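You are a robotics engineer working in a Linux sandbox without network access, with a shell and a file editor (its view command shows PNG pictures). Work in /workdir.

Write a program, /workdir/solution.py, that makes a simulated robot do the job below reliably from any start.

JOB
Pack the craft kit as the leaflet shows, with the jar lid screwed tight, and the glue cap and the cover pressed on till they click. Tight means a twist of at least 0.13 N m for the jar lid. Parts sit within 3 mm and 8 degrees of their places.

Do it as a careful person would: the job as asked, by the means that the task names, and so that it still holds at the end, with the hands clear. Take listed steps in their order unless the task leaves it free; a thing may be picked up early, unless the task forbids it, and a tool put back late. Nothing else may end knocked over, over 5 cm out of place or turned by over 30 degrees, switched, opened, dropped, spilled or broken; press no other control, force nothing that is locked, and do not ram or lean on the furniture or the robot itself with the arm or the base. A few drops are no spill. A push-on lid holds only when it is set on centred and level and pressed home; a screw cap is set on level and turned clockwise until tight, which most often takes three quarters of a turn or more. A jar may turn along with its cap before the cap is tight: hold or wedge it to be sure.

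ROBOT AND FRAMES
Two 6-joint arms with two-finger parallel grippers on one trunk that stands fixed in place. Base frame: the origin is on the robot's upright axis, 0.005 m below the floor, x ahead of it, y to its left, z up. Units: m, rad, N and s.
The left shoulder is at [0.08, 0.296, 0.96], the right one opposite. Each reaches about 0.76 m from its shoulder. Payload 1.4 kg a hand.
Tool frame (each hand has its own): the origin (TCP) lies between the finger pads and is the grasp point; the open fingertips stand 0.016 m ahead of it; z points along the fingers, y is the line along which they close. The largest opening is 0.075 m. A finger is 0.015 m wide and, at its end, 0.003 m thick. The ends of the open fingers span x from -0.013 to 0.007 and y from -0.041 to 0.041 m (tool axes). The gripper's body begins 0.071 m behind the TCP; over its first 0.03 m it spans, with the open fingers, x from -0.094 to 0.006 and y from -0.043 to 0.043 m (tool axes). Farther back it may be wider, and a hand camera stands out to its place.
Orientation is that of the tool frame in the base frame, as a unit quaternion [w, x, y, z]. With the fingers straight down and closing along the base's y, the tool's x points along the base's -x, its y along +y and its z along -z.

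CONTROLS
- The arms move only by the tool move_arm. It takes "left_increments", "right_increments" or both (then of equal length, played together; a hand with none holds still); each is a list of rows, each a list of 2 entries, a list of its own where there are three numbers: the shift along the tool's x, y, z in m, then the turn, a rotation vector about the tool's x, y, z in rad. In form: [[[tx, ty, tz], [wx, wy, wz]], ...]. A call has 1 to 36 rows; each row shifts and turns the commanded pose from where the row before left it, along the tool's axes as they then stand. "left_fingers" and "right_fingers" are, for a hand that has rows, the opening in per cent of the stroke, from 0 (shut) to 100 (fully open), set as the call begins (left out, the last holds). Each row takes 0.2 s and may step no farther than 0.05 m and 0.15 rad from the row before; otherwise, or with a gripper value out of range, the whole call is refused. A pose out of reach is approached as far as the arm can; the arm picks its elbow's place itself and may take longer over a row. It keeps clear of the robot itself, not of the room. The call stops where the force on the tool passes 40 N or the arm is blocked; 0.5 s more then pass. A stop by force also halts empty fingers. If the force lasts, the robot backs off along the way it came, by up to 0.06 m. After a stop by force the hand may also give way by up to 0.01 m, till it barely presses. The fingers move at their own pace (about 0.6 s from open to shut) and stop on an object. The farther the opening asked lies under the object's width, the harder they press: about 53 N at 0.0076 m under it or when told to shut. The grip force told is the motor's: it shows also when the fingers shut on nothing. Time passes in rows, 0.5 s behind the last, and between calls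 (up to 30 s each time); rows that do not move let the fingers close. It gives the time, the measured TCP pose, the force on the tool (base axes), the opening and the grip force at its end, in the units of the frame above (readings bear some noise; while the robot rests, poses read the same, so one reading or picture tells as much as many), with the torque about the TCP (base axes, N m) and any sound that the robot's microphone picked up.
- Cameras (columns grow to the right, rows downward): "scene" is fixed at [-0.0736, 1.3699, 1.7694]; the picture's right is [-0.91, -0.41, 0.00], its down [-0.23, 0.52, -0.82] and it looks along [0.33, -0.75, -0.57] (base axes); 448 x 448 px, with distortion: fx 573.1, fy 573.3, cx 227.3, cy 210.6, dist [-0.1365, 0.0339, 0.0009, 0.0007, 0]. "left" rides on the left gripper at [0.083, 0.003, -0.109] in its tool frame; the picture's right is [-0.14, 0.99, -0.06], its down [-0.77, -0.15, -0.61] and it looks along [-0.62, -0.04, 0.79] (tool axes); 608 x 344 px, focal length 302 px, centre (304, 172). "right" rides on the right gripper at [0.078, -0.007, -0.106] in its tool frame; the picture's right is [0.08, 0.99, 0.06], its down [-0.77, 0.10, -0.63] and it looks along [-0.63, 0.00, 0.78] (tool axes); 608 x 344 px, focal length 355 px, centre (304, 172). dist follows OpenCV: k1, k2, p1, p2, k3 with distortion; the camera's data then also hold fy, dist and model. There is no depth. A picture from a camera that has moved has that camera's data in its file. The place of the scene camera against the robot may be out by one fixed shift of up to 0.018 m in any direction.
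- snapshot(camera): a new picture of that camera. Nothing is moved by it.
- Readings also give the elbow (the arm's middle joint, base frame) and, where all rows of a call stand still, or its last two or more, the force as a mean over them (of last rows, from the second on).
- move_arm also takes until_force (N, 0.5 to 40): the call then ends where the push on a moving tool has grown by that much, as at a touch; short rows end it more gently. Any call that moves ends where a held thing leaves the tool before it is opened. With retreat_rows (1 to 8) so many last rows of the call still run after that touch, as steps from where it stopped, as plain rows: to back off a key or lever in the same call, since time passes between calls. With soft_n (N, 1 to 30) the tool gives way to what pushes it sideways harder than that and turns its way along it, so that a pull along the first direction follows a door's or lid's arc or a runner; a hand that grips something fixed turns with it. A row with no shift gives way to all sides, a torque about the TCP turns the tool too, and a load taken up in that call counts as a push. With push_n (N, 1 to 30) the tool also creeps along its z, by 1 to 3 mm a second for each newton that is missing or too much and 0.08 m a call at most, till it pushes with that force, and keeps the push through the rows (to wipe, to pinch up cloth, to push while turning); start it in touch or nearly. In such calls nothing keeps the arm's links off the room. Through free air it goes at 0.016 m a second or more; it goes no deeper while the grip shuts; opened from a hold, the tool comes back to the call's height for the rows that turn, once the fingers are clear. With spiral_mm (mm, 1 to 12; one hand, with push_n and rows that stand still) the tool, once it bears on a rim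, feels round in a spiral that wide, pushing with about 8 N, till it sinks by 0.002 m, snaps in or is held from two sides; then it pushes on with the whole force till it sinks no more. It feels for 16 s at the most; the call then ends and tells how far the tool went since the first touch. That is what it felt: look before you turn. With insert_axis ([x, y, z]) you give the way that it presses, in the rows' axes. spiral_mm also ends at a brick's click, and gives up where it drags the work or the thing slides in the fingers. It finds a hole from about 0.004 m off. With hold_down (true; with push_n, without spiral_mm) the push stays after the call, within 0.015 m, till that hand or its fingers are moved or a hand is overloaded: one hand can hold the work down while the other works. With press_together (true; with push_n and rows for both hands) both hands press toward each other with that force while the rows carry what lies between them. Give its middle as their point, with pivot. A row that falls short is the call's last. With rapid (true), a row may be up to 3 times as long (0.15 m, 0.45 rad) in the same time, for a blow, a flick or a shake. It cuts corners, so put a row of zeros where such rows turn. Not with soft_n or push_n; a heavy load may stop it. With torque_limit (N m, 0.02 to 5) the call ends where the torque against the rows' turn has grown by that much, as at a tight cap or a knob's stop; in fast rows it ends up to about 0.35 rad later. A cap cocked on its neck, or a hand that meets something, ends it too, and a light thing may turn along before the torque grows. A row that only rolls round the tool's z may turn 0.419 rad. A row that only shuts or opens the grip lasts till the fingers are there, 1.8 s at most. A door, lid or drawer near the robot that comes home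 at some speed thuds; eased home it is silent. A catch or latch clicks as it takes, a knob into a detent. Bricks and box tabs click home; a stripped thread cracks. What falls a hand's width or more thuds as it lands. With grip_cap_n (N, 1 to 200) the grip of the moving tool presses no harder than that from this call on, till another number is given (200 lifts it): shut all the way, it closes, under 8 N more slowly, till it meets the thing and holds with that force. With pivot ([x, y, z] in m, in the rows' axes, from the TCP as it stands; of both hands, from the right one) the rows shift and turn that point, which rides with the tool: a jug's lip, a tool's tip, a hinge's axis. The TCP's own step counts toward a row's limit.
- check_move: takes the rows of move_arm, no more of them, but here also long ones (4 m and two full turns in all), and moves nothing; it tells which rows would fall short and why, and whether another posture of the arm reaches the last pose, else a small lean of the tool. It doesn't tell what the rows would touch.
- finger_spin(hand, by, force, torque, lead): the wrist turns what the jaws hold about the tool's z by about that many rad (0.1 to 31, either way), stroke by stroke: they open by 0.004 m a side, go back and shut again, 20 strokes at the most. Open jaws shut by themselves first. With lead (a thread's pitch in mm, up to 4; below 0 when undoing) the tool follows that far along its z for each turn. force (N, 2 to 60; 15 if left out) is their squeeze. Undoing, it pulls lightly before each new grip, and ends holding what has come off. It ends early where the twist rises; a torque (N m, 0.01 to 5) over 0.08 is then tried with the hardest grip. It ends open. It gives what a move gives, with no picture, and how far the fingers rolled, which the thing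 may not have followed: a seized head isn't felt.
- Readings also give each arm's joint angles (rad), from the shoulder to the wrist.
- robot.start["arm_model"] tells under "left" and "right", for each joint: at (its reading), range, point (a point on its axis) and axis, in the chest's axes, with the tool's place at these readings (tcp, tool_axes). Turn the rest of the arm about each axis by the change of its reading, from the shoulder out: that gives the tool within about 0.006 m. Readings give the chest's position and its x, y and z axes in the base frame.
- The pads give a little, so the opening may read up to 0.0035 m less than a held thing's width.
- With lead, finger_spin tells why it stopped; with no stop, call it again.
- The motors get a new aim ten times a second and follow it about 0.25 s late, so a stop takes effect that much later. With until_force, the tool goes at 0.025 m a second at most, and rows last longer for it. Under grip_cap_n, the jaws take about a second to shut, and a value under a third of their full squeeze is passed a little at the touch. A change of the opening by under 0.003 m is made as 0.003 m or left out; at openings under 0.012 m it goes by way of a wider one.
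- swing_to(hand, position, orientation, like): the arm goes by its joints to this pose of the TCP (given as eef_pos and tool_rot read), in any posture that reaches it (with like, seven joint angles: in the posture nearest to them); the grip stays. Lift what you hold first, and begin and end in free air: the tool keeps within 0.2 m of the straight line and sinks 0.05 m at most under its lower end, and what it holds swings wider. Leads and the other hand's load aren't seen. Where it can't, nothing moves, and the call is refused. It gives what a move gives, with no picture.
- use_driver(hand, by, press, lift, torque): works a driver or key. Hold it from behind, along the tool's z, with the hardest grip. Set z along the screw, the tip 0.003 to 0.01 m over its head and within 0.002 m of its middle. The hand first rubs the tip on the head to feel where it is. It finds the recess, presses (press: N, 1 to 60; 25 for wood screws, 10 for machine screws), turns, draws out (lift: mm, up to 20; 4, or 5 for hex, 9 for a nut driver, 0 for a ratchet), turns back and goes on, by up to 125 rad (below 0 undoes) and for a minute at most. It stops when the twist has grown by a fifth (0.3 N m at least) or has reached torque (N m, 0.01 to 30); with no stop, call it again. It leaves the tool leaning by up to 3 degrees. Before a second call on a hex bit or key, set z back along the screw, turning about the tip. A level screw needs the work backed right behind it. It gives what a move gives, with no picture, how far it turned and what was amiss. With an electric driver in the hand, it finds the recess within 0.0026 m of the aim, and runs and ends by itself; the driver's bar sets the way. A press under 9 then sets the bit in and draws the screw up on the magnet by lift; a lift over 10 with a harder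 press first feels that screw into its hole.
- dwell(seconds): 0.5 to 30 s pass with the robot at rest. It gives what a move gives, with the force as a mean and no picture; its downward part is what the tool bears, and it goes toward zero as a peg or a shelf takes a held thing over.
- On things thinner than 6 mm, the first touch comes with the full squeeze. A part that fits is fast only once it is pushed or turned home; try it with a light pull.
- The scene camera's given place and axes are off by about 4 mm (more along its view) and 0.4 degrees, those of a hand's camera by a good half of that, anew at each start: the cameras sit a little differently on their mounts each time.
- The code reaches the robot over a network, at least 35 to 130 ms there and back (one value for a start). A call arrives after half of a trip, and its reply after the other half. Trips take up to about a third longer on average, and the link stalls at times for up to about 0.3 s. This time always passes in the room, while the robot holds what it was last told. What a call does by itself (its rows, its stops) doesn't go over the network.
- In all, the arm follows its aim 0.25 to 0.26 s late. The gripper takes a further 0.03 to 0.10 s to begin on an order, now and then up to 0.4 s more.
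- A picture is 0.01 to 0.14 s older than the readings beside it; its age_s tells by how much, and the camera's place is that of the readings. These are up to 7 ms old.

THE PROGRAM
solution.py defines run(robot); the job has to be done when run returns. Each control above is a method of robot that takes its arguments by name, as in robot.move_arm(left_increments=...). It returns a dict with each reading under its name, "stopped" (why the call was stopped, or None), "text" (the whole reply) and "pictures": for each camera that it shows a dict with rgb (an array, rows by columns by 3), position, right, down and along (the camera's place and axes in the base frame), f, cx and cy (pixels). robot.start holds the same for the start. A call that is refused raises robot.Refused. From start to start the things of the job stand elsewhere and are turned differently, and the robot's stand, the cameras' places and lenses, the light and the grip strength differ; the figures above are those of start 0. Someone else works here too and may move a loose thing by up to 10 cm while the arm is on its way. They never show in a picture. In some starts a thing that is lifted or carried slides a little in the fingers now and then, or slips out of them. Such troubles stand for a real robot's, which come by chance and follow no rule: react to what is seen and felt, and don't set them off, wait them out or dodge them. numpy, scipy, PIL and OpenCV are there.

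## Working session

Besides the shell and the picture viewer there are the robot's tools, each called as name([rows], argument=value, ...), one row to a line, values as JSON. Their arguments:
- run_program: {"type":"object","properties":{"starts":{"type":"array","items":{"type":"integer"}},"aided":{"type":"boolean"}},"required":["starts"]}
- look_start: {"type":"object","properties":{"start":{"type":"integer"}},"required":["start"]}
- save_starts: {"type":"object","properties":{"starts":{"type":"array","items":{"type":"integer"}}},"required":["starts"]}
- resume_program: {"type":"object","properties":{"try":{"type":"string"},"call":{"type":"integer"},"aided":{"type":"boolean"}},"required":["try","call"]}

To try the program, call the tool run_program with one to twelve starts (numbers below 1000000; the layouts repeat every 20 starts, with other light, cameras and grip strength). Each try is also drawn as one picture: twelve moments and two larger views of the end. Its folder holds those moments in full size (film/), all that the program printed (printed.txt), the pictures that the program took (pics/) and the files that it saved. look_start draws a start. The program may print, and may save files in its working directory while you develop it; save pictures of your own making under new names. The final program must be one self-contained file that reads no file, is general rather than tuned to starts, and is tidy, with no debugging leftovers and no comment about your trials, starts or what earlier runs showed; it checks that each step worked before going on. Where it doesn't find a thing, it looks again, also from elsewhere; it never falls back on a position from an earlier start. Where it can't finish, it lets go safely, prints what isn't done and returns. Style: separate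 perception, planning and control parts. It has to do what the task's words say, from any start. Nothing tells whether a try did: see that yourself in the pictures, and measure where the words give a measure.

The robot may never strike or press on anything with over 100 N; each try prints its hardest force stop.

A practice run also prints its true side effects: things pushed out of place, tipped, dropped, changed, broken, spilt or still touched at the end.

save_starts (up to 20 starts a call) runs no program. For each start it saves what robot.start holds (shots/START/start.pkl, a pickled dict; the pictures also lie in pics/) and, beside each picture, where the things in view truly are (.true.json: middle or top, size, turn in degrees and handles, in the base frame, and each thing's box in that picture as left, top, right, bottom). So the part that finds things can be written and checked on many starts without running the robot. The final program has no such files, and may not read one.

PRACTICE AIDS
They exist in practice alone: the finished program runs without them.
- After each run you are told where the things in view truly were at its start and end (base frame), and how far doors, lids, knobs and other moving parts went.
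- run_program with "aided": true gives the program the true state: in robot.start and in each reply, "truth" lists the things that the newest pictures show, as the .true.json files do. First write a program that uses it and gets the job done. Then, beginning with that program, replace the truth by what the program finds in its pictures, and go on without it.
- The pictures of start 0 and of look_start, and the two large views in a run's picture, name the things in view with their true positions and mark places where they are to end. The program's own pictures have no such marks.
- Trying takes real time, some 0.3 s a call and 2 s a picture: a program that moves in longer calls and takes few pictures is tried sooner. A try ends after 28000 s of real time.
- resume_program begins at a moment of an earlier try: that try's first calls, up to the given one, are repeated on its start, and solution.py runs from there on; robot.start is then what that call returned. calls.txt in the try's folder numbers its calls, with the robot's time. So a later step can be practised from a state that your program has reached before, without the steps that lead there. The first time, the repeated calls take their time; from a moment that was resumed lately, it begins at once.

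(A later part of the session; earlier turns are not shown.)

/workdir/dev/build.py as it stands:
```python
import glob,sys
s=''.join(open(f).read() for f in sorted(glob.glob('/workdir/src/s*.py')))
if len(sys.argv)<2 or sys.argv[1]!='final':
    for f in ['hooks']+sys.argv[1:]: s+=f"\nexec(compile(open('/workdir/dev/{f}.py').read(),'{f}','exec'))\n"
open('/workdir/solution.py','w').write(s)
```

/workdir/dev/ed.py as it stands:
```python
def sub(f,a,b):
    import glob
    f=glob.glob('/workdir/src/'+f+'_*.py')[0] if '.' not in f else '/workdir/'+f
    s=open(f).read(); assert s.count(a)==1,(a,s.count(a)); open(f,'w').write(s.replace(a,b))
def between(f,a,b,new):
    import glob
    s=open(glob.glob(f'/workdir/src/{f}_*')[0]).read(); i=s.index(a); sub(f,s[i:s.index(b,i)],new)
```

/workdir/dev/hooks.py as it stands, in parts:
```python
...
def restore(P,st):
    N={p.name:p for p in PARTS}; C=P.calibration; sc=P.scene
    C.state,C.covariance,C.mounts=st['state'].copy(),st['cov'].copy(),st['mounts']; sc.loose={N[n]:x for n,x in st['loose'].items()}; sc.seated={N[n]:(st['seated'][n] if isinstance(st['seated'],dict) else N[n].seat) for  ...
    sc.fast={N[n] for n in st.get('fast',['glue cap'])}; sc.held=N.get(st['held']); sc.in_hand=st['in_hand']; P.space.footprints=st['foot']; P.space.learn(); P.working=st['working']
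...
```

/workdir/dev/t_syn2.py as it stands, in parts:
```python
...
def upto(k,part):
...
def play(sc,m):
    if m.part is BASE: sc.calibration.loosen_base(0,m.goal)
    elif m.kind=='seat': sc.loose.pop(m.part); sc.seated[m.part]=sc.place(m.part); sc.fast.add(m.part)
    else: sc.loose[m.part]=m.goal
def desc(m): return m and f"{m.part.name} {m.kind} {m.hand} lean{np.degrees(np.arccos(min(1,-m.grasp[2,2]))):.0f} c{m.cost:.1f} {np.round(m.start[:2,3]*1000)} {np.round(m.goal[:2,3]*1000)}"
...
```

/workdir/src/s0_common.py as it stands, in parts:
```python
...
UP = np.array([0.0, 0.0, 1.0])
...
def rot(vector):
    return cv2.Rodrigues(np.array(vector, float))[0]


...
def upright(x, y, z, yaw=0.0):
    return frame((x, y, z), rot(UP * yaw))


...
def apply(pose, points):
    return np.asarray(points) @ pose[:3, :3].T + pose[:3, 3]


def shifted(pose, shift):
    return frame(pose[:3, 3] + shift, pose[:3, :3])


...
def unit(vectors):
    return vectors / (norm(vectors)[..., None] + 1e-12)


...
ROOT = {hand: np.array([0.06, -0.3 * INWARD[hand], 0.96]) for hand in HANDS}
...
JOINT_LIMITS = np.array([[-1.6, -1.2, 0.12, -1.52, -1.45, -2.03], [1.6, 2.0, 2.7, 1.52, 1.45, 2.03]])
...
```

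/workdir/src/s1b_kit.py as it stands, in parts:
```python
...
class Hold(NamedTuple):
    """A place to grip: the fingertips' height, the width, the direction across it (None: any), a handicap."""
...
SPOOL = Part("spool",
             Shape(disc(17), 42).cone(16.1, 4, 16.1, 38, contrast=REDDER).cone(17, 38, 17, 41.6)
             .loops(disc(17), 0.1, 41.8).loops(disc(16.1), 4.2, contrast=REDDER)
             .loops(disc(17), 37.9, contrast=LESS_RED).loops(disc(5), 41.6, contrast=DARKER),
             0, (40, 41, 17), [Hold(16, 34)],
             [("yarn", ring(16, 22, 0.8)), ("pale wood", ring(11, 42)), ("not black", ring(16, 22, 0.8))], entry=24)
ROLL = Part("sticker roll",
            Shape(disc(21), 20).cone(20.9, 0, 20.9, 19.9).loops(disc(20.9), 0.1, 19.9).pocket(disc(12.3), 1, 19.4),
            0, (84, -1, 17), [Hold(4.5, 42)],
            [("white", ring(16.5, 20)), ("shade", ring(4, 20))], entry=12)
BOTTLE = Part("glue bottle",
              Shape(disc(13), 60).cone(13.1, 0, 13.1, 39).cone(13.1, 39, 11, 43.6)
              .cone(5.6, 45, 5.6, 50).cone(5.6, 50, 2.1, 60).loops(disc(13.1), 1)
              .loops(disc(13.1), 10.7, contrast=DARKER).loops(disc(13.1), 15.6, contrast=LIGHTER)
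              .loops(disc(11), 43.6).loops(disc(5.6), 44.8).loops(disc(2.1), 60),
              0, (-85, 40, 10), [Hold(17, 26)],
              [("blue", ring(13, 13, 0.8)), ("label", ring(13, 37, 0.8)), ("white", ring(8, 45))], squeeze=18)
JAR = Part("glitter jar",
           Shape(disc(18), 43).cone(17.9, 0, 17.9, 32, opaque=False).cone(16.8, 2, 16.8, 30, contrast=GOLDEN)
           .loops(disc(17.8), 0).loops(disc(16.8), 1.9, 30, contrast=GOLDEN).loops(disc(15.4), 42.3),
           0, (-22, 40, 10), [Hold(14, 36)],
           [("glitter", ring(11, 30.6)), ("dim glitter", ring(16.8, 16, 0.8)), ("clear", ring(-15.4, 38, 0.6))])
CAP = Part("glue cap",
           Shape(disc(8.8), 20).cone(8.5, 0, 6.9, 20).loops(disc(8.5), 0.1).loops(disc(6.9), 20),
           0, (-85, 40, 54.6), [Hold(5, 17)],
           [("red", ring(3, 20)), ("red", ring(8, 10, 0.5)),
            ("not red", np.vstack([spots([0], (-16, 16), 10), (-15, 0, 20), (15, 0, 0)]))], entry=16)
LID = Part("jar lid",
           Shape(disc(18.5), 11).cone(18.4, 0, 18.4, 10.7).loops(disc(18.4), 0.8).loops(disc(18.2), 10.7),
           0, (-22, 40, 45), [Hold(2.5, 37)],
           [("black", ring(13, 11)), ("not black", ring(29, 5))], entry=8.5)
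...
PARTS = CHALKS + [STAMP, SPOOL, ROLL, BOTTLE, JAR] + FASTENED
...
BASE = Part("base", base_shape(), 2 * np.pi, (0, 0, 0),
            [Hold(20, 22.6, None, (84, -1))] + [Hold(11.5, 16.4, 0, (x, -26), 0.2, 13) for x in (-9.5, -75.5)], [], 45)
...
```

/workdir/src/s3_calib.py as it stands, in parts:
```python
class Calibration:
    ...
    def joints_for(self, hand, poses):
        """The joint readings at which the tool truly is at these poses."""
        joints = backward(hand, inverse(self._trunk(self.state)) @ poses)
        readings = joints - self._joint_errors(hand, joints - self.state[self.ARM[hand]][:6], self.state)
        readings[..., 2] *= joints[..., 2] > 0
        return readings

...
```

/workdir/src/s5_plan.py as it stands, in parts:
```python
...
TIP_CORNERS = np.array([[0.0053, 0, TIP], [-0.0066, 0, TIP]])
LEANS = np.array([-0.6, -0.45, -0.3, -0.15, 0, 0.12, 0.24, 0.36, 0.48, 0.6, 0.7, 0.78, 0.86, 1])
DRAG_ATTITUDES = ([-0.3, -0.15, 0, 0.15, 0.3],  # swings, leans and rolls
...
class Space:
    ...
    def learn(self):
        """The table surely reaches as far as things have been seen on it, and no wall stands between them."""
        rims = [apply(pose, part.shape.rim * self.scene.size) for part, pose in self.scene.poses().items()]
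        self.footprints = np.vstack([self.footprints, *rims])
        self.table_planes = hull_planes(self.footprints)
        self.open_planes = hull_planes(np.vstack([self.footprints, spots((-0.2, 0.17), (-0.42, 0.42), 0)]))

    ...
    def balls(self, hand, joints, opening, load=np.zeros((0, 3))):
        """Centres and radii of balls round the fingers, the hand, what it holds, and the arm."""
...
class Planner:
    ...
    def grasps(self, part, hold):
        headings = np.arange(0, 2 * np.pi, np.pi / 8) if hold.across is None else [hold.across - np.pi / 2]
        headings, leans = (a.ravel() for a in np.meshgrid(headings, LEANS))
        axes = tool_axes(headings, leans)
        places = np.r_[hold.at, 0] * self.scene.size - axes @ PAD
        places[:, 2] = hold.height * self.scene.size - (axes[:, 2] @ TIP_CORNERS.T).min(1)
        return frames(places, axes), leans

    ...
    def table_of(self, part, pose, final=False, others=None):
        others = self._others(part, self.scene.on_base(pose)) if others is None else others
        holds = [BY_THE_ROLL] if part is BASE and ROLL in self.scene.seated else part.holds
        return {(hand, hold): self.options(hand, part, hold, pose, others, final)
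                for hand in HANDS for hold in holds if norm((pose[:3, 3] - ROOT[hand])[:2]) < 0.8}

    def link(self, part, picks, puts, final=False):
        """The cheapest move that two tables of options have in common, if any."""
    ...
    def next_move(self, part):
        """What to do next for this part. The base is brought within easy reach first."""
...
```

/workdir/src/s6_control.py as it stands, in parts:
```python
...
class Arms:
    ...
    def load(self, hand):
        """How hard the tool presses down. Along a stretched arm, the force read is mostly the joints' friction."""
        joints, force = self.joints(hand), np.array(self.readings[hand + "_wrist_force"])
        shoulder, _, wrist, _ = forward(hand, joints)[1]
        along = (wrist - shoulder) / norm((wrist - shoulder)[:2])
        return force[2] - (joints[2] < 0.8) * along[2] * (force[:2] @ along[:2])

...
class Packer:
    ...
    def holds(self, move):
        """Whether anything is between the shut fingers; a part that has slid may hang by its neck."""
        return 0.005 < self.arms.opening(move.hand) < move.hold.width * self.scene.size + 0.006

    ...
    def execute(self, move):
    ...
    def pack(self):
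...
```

View /workdir/v/a.png

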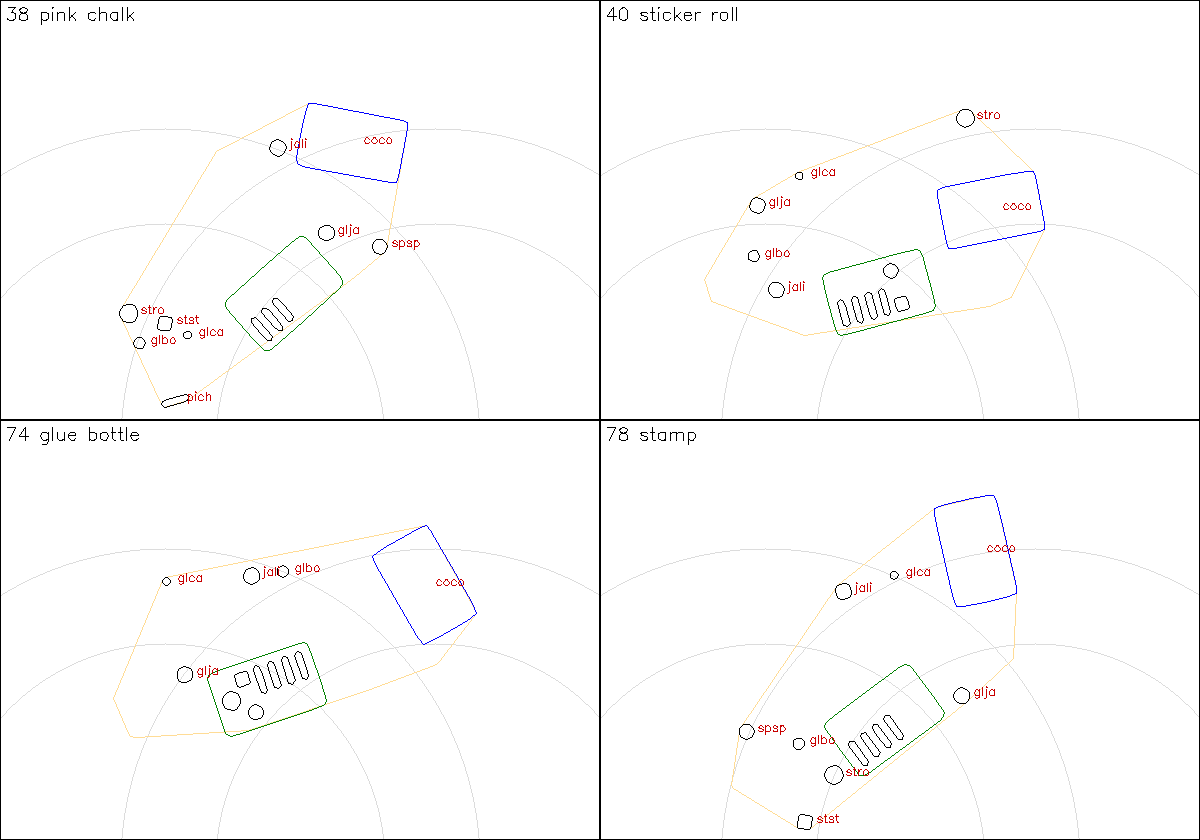

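```bash
cd /workdir/dev; cat > e_.py <<'E'
from ed import *
sub('s1b','''[Hold(17, 26)],''','''[Hold(17, 26), Hold(31, 26, handicap=4)],''')
sub('s1b','''[Hold(14, 36)],''','''[Hold(14, 36), Hold(24, 36, handicap=4), Hold(34, 31, handicap=6)],''')
sub('s5','''0.7, 0.78, 0.86, 1])''','''0.7, 0.78, 0.86, 0.93, 1, 1.05, 1.1])''')
sub('s5''' and not 0.22 < distance < 0.5 and part not in (BOTTLE, JAR):''',''' and not 0.22 < distance < 0.5:''')
sub('s5','''        if part is BASE:
            return [(apply(start, np.r_[other.seat''','''        if part in (BOTTLE, JAR):
            return []
        if part is BASE:
            return [(apply(start, np.r_[other.seat''')
E
python e_.py; python build.py; cat > t_.py <<'E'
from t_syn2 import *
for part in (BOTTLE,JAR,SPOOL,CAP):
  sc,sp,pl=upto(74,BOTTLE)
  p0=sc.loose.pop(BOTTLE); sc.seated.pop(SPOOL)
  for q in (LID,CAP,JAR): sc.loose.pop(q)
  u=unit((p0[:3,3]-ROOT['left'])*[1,1,0])
  for r in (0.68,0.69,0.7,0.71,0.72,0.73,0.74):
    sc.loose[part]=upright(*(ROOT['left']+r*u)[:2],p0[2,3]); sp.learn()
    m=pl.next_move(part); print(r,desc(m),m and m.hold and m.hold.height)
sc,sp,pl=upto(40,ROLL)
for i in range(20):
    m=pl.next_move(ROLL); print(desc(m)); play(sc,m)
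    if m.kind=='seat': break
E
python t_.py
```

```text
0.68 glue bottle relay left lean49 c1.8 [690.  45.] [ 450. -125.] 17
0.69 cover relay right lean40 c4.4 [ 678. -277.] [ 575. -225.] 85
0.7 cover relay right lean40 c4.4 [ 678. -277.] [ 575. -225.] 85
0.71 cover relay right lean40 c4.4 [ 678. -277.] [ 575. -225.] 85
0.72 cover relay right lean40 c4.4 [ 678. -277.] [ 575. -225.] 85
0.73 cover relay right lean40 c4.4 [ 678. -277.] [ 575. -225.] 85
0.74 cover relay right lean40 c4.4 [ 678. -277.] [ 575. -225.] 85
0.68 glitter jar relay left lean49 c1.7 [690.  45.] [475. 275.] 14
0.69 cover relay right lean40 c4.4 [ 678. -277.] [ 575. -225.] 85
0.7 cover relay right lean40 c4.4 [ 678. -277.] [ 575. -225.] 85
0.71 cover relay right lean40 c4.4 [ 678. -277.] [ 575. -225.] 85
0.72 cover relay right lean40 c4.4 [ 678. -277.] [ 575. -225.] 85
0.73 cover relay right lean40 c4.4 [ 678. -277.] [ 575. -225.] 85
0.74 cover relay right lean40 c4.4 [ 678. -277.] [ 575. -225.] 85
0.68 spool relay left lean49 c1.7 [690.  45.] [475. 275.] 16
0.69 spool drag left lean57 c5.3 [700.  41.] [626.  71.] None
0.7 spool drag left lean62 c5.3 [709.  38.] [635.  68.] None
0.71 spool drag left lean63 c5.4 [718.  34.] [644.  64.] None
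0.72 spool drag left lean66 c5.5 [728.  30.] [653.  60.] None
0.73 spool drag left lean65 c5.6 [737.  26.] [663.  56.] None
0.74 spool drag left lean66 c5.9 [746.  23.] [672.  53.] None
0.68 glue cap relay left lean49 c2.3 [690.  45.] [ 450. -125.] 5
0.69 glue cap drag left lean55 c5.3 [700.  41.] [626.  71.] None
0.7 glue cap drag left lean57 c5.3 [709.  38.] [635.  68.] None
0.71 glue cap drag left lean60 c5.4 [718.  34.] [644.  64.] None
0.72 glue cap drag left lean61 c5.4 [728.  30.] [653.  60.] None
0.73 glue cap drag left lean65 c5.5 [737.  26.] [663.  56.] None
0.74 glue cap drag left lean63 c6.0 [746.  23.] [672.  53.] None
sticker roll drag right lean66 c10.1 [ 782. -146.] [ 768. -149.]
sticker roll drag right lean66 c8.0 [ 768. -149.] [ 757. -157.]
cover relay right lean21 c2.3 [ 579. -202.] [ 525. -175.]
sticker roll drag right lean63 c5.9 [ 757. -157.] [ 727. -163.]
sticker roll drag right lean50 c5.9 [ 727. -163.] [ 714. -166.]
sticker roll drag right lean46 c5.8 [ 714. -166.] [ 700. -169.]
sticker roll drag right lean41 c5.8 [ 700. -169.] [ 686. -171.]
sticker roll drag right lean37 c7.1 [ 686. -171.] [ 672. -174.]
cover relay right lean49 c3.3 [ 525. -175.] [600. 100.]
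sticker roll relay right lean34 c1.5 [ 672. -174.] [ 475. -200.]
sticker roll seat right lean0 c0.1 [ 475. -200.] [415. -30.]  File "/workdir/dev/e_.py", line 10
    return [(apply(start, np.r_[other.seat''')
                                          ^
SyntaxError: unterminated triple-quoted string literal (detected at line 10)
```

```bash
cd /workdir/dev; sed -i "s/^sub('s5''' and not/sub('s5',''' and not/" e_.py; python e_.py; python build.py; sed -i '/upto(40/,$d' t_.py; python t_.py
```

```text
0.68 glue bottle relay left lean49 c1.8 [690.  45.] [ 450. -125.] 17
0.69 glue bottle relay left lean53 c2.8 [700.  41.] [ 450. -125.] 17
0.7 glue bottle relay left lean57 c5.3 [709.  38.] [ 450. -125.] 31
0.71 glue bottle relay left lean57 c5.5 [718.  34.] [ 450. -125.] 31
0.72 None None
0.73 None None
0.74 None None
0.68 glitter jar relay left lean49 c1.7 [690.  45.] [475. 275.] 14
0.69 glitter jar relay left lean53 c3.1 [700.  41.] [475. 275.] 14
0.7 glitter jar relay left lean57 c5.9 [709.  38.] [475. 275.] 24
0.71 glitter jar relay left lean57 c6.1 [718.  34.] [475. 275.] 24
0.72 None None
0.73 None None
0.74 None None
0.68 spool relay left lean49 c1.7 [690.  45.] [475. 275.] 16
0.69 spool relay left lean53 c2.8 [700.  41.] [475. 275.] 16
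0.7 spool drag left lean62 c5.3 [709.  38.] [635.  68.] None
0.71 spool drag left lean63 c5.4 [718.  34.] [644.  64.] None
0.72 spool drag left lean66 c5.5 [728.  30.] [653.  60.] None
0.73 spool drag left lean65 c5.6 [737.  26.] [663.  56.] None
0.74 spool drag left lean66 c5.9 [746.  23.] [672.  53.] None
0.68 glue cap relay left lean49 c2.3 [690.  45.] [ 450. -125.] 5
0.69 glue cap drag left lean55 c5.3 [700.  41.] [626.  71.] None
0.7 glue cap drag left lean57 c5.3 [709.  38.] [635.  68.] None
0.71 glue cap drag left lean60 c5.4 [718.  34.] [644.  64.] None
0.72 glue cap drag left lean61 c5.4 [728.  30.] [653.  60.] None
0.73 glue cap drag left lean65 c5.5 [737.  26.] [663.  56.] None
0.74 glue cap drag left lean63 c6.0 [746.  23.] [672.  53.] None
```

```bash
cd /workdir/dev; cat > t_2.py <<'E'
from t_syn2 import *
sc,sp,pl=upto(74,BOTTLE); p0=sc.loose[BOTTLE]; C=sc.calibration
print(JOINT_LIMITS, sc.size, C.mounts['left'][:3,3])
u=unit((p0[:3,3]-ROOT['left'])*[1,1,0])
for r in (0.72,0.73):
  pose=upright(*(ROOT['left']+r*u)[:2],p0[2,3],np.arctan2(u[1],u[0]))
  g,l=pl.grasps(BOTTLE,BOTTLE.holds[1])
  for k in np.flatnonzero(l>0.9)[::16]:
    j=C.joints_for('left',pose@g[k]); c,ra=sp.balls('left',j,0.04); low=(c[:,2]-ra-C.table)[24:]
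    print(r,l[k],j.round(2),(low.min()*1000).round(),low.argmin(),len(low), C.joints_for('left',shifted(pose@g[k],UP*.028)).round(2))
E
python t_2.py
```

```text
[[-1.6  -1.2   0.12 -1.52 -1.45 -2.03]
 [ 1.6   2.    2.7   1.52  1.45  2.03]] 0.0009833333333333332 [ 0.08519501  0.00727436 -0.10795031]
0.72 0.93 [-0.23  1.53 -0.    1.59 -0.9   1.84] 7.0 20 27 [-0.23  1.49 -0.    1.63 -0.9   1.84]
0.73 0.93 [-0.23  1.53 -0.    1.59 -0.9   1.84] 7.0 20 27 [-0.23  1.49 -0.    1.63 -0.9   1.84]
```

```bash
cd /workdir/dev; sed -i 's/np.arctan2(u\[1\],u\[0\]))/np.arctan2(u[1],u[0])+np.pi\/2)/; s/\[::16\]//' t_2.py; python t_2.py
```

```text
[[-1.6  -1.2   0.12 -1.52 -1.45 -2.03]
 [ 1.6   2.    2.7   1.52  1.45  2.03]] 0.0009833333333333332 [ 0.08519501  0.00727436 -0.10795031]
0.72 0.93 [-0.39  1.56 -0.    0.42  0.02  0.  ] 16.0 20 27 [-0.39  1.51 -0.    0.47  0.02  0.  ]
0.72 1.0 [-0.39  1.58 -0.    0.32  0.02  0.  ] 6.0 20 27 [-0.39  1.53 -0.    0.38  0.02  0.  ]
0.72 1.05 [-0.39  1.44  0.31  0.09  0.02  0.  ] 2.0 20 27 [-0.39  1.39  0.32  0.14  0.02  0.  ]
0.72 1.1 [-0.39  1.39  0.46 -0.06  0.02  0.  ] -6.0 20 27 [-0.39  1.33  0.47 -0.01  0.02  0.  ]
0.73 0.93 [-0.39  1.56 -0.    0.42  0.02  0.  ] 16.0 20 27 [-0.39  1.51 -0.    0.47  0.02  0.  ]
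0.73 1.0 [-0.39  1.58 -0.    0.32  0.02  0.  ] 6.0 20 27 [-0.39  1.53 -0.    0.37  0.02  0.  ]
0.73 1.05 [-0.39  1.6  -0.    0.25  0.02  0.  ] -1.0 20 27 [-0.39  1.55 -0.    0.31  0.02  0.  ]
0.73 1.1 [-0.39  1.5   0.24  0.05  0.02  0.  ] -6.0 20 27 [-0.39  1.43  0.26  0.1   0.02  0.  ]
```

```bash
cd /workdir/dev; cat > e_.py <<'E'
from ed import *
sub('s1b',''', Hold(34, 31, handicap=6)]''',''']''')
sub('s5''','''1, 1.05, 1.1])''','''1, 1.05])''')
E
python e_.py; cat x_res.py; cat hooks.py; cat build.py; grep -n "^MOVE" /workdir/runs/040_start166/log.txt | cut -c1-110
```

```text
def MAIN(P):
    import glob
    run_,call=open('/workdir/dev/resume.txt').read().split()
    restore(P,pickle.load(open(glob.glob(f'/workdir/runs/{run_}*')[0]+f'/state_{call}.pkl','rb'))); _H['n']=int(call)
    P.begin=lambda:None; P.pack()
# dev only: logs to log.txt, keeps views (views.pkl) and planner states (state_CALL.pkl)
import pickle,time,traceback
np.set_printoptions(suppress=True,precision=1,linewidth=220)
_H=dict(n=0,pic=0,f=None,depth=0)
def LOG(*a):
    if _H['f'] is None: _H['f']=open('log.txt','w',buffering=1)
    print(*a,file=_H['f'])
def TW(a,b): return twist_between(a,b)*([1000]*3+[57.3]*3)
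class _R:
    def __init__(s,r): s.r=r; s.start=r.start; s.Refused=r.Refused
    def __getattr__(s,name):
        def f(**kw):
            _H['n']+=1; r=getattr(s.r,name)(**kw)
            if name=='snapshot':
                _H['pic']+=1; _H['last']=r; LOG(f"  #{_H['n']} pic {_H['pic']}"); return r
            h=kw.get('hand') or ('left' if 'left_increments' in kw else 'right')
            ex=' | '.join(l for l in r['text'].split('\n') if not l.startswith(('time','left_','right_','chest','left joints allow','right joints allow','head')))
            o={k:v for k,v in kw.items() if not k.endswith(('increments','axis','fingers'))}
            LOG(f"  {'!' if ex else ''}#{_H['n']} {name[:4]} {h[0]} n{len(kw.get(h+'_increments',[]))} t{r.get('time')}",np.array(r[h+'_eef_pos'])*1000,'F',np.array(r[h+'_wrist_force']),'Mz',r[h+'_moment'][2],'o',r[h+'_opening'],o or '',ex)
            return r
        return f
def _wrap(cls,name,after=None,before=None):
    g=getattr(cls,name)
    def f(s,*a,**k):
        if before: before(s,*a,**k)
        r=g(s,*a,**k)
        if after: after(s,r,*a,**k)
        return r
    setattr(cls,name,f)
def _look(s,v,h):
    v.id=_H['pic']; pic=dict(_H['last']['pictures'][h]); pic['rgb']=cv2.imencode('.png',pic['rgb'])[1]
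    pickle.dump(dict(pic=pic,st={k:x for k,x in s.readings.items() if k not in('pictures','truth','text')},cam=h,truth=_H['last'].get('truth'),state=_state(_H['P'])),open(f'v{v.id:03d}.pkl','wb'))
_wrap(Arms,'look',_look)
def _f0(s,h,path,*a,**k): _H['f0']=(h,s.joints(h),path[-1].copy(),s.slack[h].copy(),_H['n'])
def _f1(s,r,h,*a,**k): pickle.dump((*_H['f0'],s.slack[h].copy(),s.joints(h),s.push,s.load(h),k.get('rest',1)),open('follow.pkl','ab'))
_wrap(Arms,'follow',_f1,_f0)
_SH={id(p.shape):p.name for p in PARTS+[BASE]}
def _fit(s,r,*a,**k):
    sh=s.shape.members[0][0] if isinstance(s.shape,Group) else s.shape
    if _H['depth'] or not s.count or id(sh) not in _SH: return
    LOG(f"    fit {s.view.id} {_SH[id(sh)]} q{s.quality:.2f} c{getattr(s,'colours',1):.2f} sh{s.share:.2f} n{s.count}",TW(s.guess,s.pose))
    pickle.dump((s.view.id,_SH[id(sh)],inverse(s.view.camera)@s.pose,s.size),open('fits.pkl','ab'))
_wrap(Sighting,'__init__',_fit); _wrap(Fit,'__init__',lambda s,r,*a,**k:type(s) is Fit and _fit(s,r))
def _in(s,*a,**k): _H['depth']+=1
def _out(s,r,*a,**k):
    _H['depth']-=1
    if len(a)>1: LOG(' FIND',{p.name:(s.loose[p][:2,3]*1000).round().tolist() if p in s.loose else None for p in a[1]})
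_wrap(Scene,'find_parts',_out,_in); _wrap(Scene,'find_base',_out,_in)
def _state(P):
    sc=P.scene; C=sc.calibration
    return dict(state=C.state.copy(),cov=C.covariance.copy(),mounts=C.mounts,loose={p.name:x for p,x in sc.loose.items()},seated={p.name:x for p,x in sc.seated.items()},held=sc.held and sc.held.name,in_hand=sc.in_hand,fast=[p.name for p in sc.fast],foot=P.space.footprints,working=P.working)
def _ex(s,m):
    pickle.dump(_state(s),open(f"state_{_H['n']}.pkl",'wb'))
    LOG(f"MOVE @{_H['n']} {m.part.name} {m.kind} {m.hand} lean{np.arccos(min(1,-m.grasp[2,2]))*57:.0f} w{m.hold and m.hold.width} cost{m.cost:.1f}",m.start[:2,3]*1000,m.goal[:2,3]*1000,f'cpu{time.process_time():.0f}')
_wrap(Packer,'execute',before=_ex)
_TN={STAMP:'stamp block',SPOOL:'yarn spool',ROLL:'sticker roll',BOTTLE:'glue bottle',JAR:'glitter jar',CAP:'bottle cap',LID:'jar lid',COVER:'kit cover',BASE:'kit base'}
def TRUE(part):
    T=_H['last'].get('truth') or []; b=[t for t in T if t['name']=='kit base']; ts=[t for t in T if t['name']==_TN.get(part,'chalk pastel')]
    if not b or not ts: return ''
    b=b[0]; R=rot(UP*np.radians(b['yaw'])); k=b['size'][0]/0.24
    d,t=min(((((np.array(t['centre'])-b['centre'])@R*1000-part.seat*k)[:2],t) for t in ts),key=lambda x:norm(x[0]))
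    return f"TRUE {d} z{(np.array(t['foot_top_z'])-b['foot_top_z'][0])*1000-part.seat[2]*k} tilt{t['tilt']} yaw{t['yaw']-b['yaw']}"
_wrap(Packer,'gauge',lambda s,r,m,**a:LOG(' gauge'+'S'*len(a),TW(r[2],r[1]),TRUE(m.part)))
_wrap(Packer,'execute',lambda s,r,m:m.kind in('seat','screw','press') and LOG(' DONE',m.part.name,TRUE(m.part),*([round(s.screwed,1),LID in s.scene.fast]*(m.kind=='screw'))))
_wrap(Scene,'observe_seated',lambda s,r,v,p,b:LOG(' seated' if r else ' DOUBT',p.name,r,TRUE(p)))
_wrap(Scene,'fingertips_over',lambda s,r,*a:LOG(f' gauge tips {r*1000:.1f}'))
_wrap(Fit,'departure',lambda s,r:LOG(f'    dep {r:.2f}'))
_si=Setback.__init__
def _sb(s,*a): LOG('SETBACK' if 'torque grew' not in a[0] else ' torque',*a); _si(s,*a)
Setback.__init__=_sb
def restore(P,st):
    N={p.name:p for p in PARTS}; C=P.calibration; sc=P.scene
    C.state,C.covariance,C.mounts=st['state'].copy(),st['cov'].copy(),st['mounts']; sc.loose={N[n]:x for n,x in st['loose'].items()}; sc.seated={N[n]:(st['seated'][n] if isinstance(st['seated'],dict) else N[n].seat) for n in st['seated']}; sc.base_found=True
    sc.fast={N[n] for n in st.get('fast',['glue cap'])}; sc.held=N.get(st['held']); sc.in_hand=st['in_hand']; P.space.footprints=st['foot']; P.space.learn(); P.working=st['working']
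def MAIN(P): P.pack()
def run(robot):
    _H.update(n=0,pic=0,f=None,depth=0); P=_H['P']=Packer(_R(robot))
    try: MAIN(P)
    except Exception: LOG('CRASH',traceback.format_exc()); print(traceback.format_exc()[-400:])
    LOG('END',[p.name for p in P.scene.undone()],f'cpu{time.process_time():.0f}')
import glob,sys
s=''.join(open(f).read() for f in sorted(glob.glob('/workdir/src/s*.py')))
if len(sys.argv)<2 or sys.argv[1]!='final':
    for f in ['hooks']+sys.argv[1:]: s+=f"\nexec(compile(open('/workdir/dev/{f}.py').read(),'{f}','exec'))\n"
open('/workdir/solution.py','w').write(s)
39:MOVE @37 pink chalk relay left lean0 w66 cost1.3 [277.1 -67. ] [275.  75.] cpu41
83:MOVE @56 base slide right lean0 w22.6 cost0.0 [485.9  25.4] [365.9 -34.6] cpu43
109:MOVE @68 base slide right lean0 w22.6 cost0.0 [362.9 -36.4] [362.9 -36.4] cpu44
134:MOVE @78 orange chalk seat left lean0 w15 cost0.1 [511.8 198.3] [370.9  53.2] cpu45
194:MOVE @101 yellow chalk seat left lean0 w15 cost0.8 [378.4 413.8] [357.7  24.4] cpu47
267:MOVE @129 grey chalk seat left lean0 w15 cost0.1 [347.  238.4] [346.4  -4.6] cpu50
341:MOVE @149 pink chalk seat right lean0 w15 cost0.1 [275.9  79. ] [335.2 -34.1] cpu52
412:MOVE @179 stamp seat left lean27 w30 cost1.2 [581.7 308.7] [310.1 -64. ] cpu54
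569:MOVE @209 spool seat left lean27 w34 cost0.7 [595.2 163.4] [378.9 -89. ] cpu58
672:MOVE @230 sticker roll seat right lean0 w42 cost0.2 [ 398.5 -212.7] [ 333.9 -118.9] cpu61
838:MOVE @264 glue bottle seat right lean7 w26 cost0.0 [ 352.6 -267.5] [423.6  13.5] cpu67
920:MOVE @287 glitter jar seat left lean7 w36 cost0.0 [337.4 141.4] [405.7 -40.8] cpu70
1072:MOVE @311 glue cap seat left lean0 w17 cost0.0 [448.4 189.7] [426.8  13.4] cpu76
1134:MOVE @341 jar lid seat left lean0 w37 cost0.5 [255.2 384.1] [406.1 -43.2] cpu78
1193:MOVE @366 jar lid screw right lean0 w37 cost-2.0 [404.8 -44.5] [404.8 -44.5] cpu80
1226:MOVE @384 jar lid screw right lean0 w37 cost-2.0 [404.4 -44.2] [404.4 -44.2] cpu84
1252:MOVE @398 jar lid screw right lean0 w37 cost-2.0 [403.9 -44.3] [403.9 -44.3] cpu87
1277:MOVE @415 jar lid screw right lean0 w37 cost-2.0 [403.4 -44.5] [403.4 -44.5] cpu88
1303:MOVE @431 jar lid screw right lean0 w37 cost-2.0 [403.  -44.6] [403.  -44.6] cpu90
1392:MOVE @474 cover seat right lean14 w16 cost0.2 [ 556.2 -291.6] [360.9 -51.4] cpu92
```

```bash
cd /workdir/dev; grep "^MOVE" /workdir/runs/040_start163/log.txt | cut -c1-110 | grep -E "drag|bottle|jar "; cat > x_far.py <<'E'
def MAIN(P):
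    import glob
    run_,call=open('/workdir/dev/resume.txt').read().split()
    restore(P,pickle.load(open(glob.glob(f'/workdir/runs/{run_}*')[0]+f'/state_{call}.pkl','rb'))); _H['n']=int(call)
    pl=P.planner
    for part,ang in ((BOTTLE,-0.02),(JAR,-0.18)):
        for r in (0.715,0.71,0.705,0.7):
            goal=upright(*(ROOT['left']+r*rot(UP*ang)[:,0])[:2],P.calibration.table,ang)
            m=pl.link(part,pl.table_of(part,P.scene.loose[part]),pl.table_of(part,goal))
            if m: break
        if not m:
            m=pl.link(part,pl.table_of(part,P.scene.loose[part]),pl.table_of(part,upright(0.55,0.25,P.calibration.table))); P.execute(m)
            m=pl.link(part,pl.table_of(part,P.scene.loose[part]),pl.table_of(part,goal))
        try: P.execute(m)
        except Setback: pass
    del PARTS[-3:]
    P.begin=lambda:None; P.pack()
E
python build.py x_far
```

```text
MOVE @138 yellow chalk drag left lean62 wNone cost5.6 [768.9 255.5] [689.  260.5] cpu57
MOVE @323 glue bottle seat left lean0 w26 cost0.0 [457.9 232.8] [416.   98.8] cpu75
MOVE @344 glitter jar seat left lean0 w36 cost0.0 [377.3 326.1] [414.4  40.1] cpu77
MOVE @404 jar lid seat left lean0 w37 cost0.9 [560.3 311.7] [415.1  41. ] cpu85
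MOVE @411 jar lid relay left lean14 w37 cost1.4 [571.8 309.3] [475. 250.] cpu86
MOVE @427 jar lid seat left lean0 w37 cost0.0 [475.4 249.8] [417.   39.3] cpu87
MOVE @446 jar lid screw left lean0 w37 cost-2.0 [416.7  39.3] [416.7  39.3] cpu89
MOVE @461 jar lid screw left lean0 w37 cost-2.0 [416.5  39.6] [416.5  39.6] cpu90
MOVE @477 jar lid screw left lean0 w37 cost-2.0 [416.2  40. ] [416.2  40. ] cpu92
MOVE @491 jar lid screw left lean0 w37 cost-2.0 [415.9  40.2] [415.9  40.2] cpu93
MOVE @504 jar lid screw left lean0 w37 cost-2.0 [415.7  40.5] [415.7  40.5] cpu94
```

```bash
cd /workdir/dev; echo 040_start163 323 > resume.txt; python build.py x_far
```

```text
(no output)
```

resume_program(try="040_start163", call=323, aided=true)

```text
start 163: the program ran to its end; ended at 662 s after 117 calls; force stops 0; side effects: none; picture: runs/041_start163/film.png
truly, at the start (base frame, m): kit base middle [0.554, -0.046, 0.751], turned -105.0 degrees; chalk pastel middle [0.544, 0.186, 0.738], turned -51.0 degrees; chalk pastel middle [0.772, 0.232, 0.738], turned 174.0 degrees; chalk pastel middle [0.36, 0.039, 0.738], turned 139.0 degrees; chalk pastel middle [0.415, -0.063, 0.738], turned 1.0 degrees; glue bottle middle [0.466, 0.218, 0.76], turned 70.0 degrees; glitter jar middle [0.389, 0.314, 0.752], turned -26.0 degrees; yarn spool middle [0.455, 0.042, 0.751], turned -99.0 degrees; sticker roll middle [0.384, 0.173, 0.741], turned -115.0 degrees; stamp block middle [0.602, 0.125, 0.744], turned -82.0 degrees; bottle cap middle [0.413, -0.215, 0.741], turned 177.0 degrees; jar lid middle [0.572, 0.293, 0.736], turned 102.0 degrees; kit cover middle [0.548, -0.411, 0.779], turned -13.0 degrees; neptune ball middle [0.468, 0.659, 0.759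], turned -66.0 degrees; saturn ball middle [0.553, 0.554, 0.761], turned -93.0 degrees; jupiter ball middle [0.638, 0.549, 0.766], turned -93.0 degrees
truly, at the end (base frame, m): kit base middle [0.374, 0.008, 0.751], turned -94.0 degrees; chalk pastel middle [0.355, 0.097, 0.748], turned -94.0 degrees; chalk pastel middle [0.353, 0.066, 0.748], turned -94.0 degrees; chalk pastel middle [0.35, 0.035, 0.748], turned -94.0 degrees; chalk pastel middle [0.349, 0.003, 0.748], turned -94.0 degrees; glue bottle middle [0.418, 0.086, 0.769], turned 68.0 degrees; glitter jar middle [0.414, 0.026, 0.761], turned -64.0 degrees; yarn spool middle [0.41, -0.033, 0.767], turned -151.0 degrees; sticker roll middle [0.368, -0.071, 0.757], turned -165.0 degrees; stamp block middle [0.333, -0.032, 0.753], turned 176.0 degrees; bottle cap middle [0.413, -0.215, 0.741], turned 177.0 degrees; jar lid middle [0.572, 0.293, 0.736], turned 102.0 degrees; kit cover middle [0.548, -0.411, 0.779], turned -13.0 degrees
```

```bash
cd /workdir/dev; grep -E "^MOVE|SETB|END|DONE" /workdir/runs/041_start163/log.txt | cut -c1-110; grep -E " move " /workdir/runs/041_start163/log.txt | awk -F'[][]' '{split($4,a," "); if (a[3]>7) print}' | cut -c1-110; python build.py
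```

```text
MOVE @323 glue bottle relay left lean57 w26 cost4.7 [457.9 232.8] [774.9 285.7] cpu1
MOVE @340 glitter jar relay left lean57 w36 cost5.3 [373.6 324.6] [763.4 172. ] cpu2
MOVE @356 glue bottle relay left lean57 w26 cost5.9 [772.7 287.7] [475. 300.] cpu7
MOVE @376 glue bottle seat left lean0 w26 cost0.0 [478.1 301.2] [416.3  98.7] cpu8
 DONE glue bottle TRUE [-0.1  0.5] z[ 0.5 57.5] tilt0 yaw162.0
MOVE @396 glitter jar relay left lean57 w36 cost5.9 [759.2 177.4] [475. 200.] cpu13
MOVE @415 glitter jar seat left lean0 w36 cost0.0 [479.5 197.9] [414.6  40.1] cpu15
 DONE glitter jar TRUE [0.2 0.6] z[ 0.5 41.5] tilt0 yaw30.0
END [] cpu19
  #391 move l n8 t588.5 [415.1  79.1 772.5] F [0.4 0.8 8.4] Mz 0.01 o 0.0238  
```

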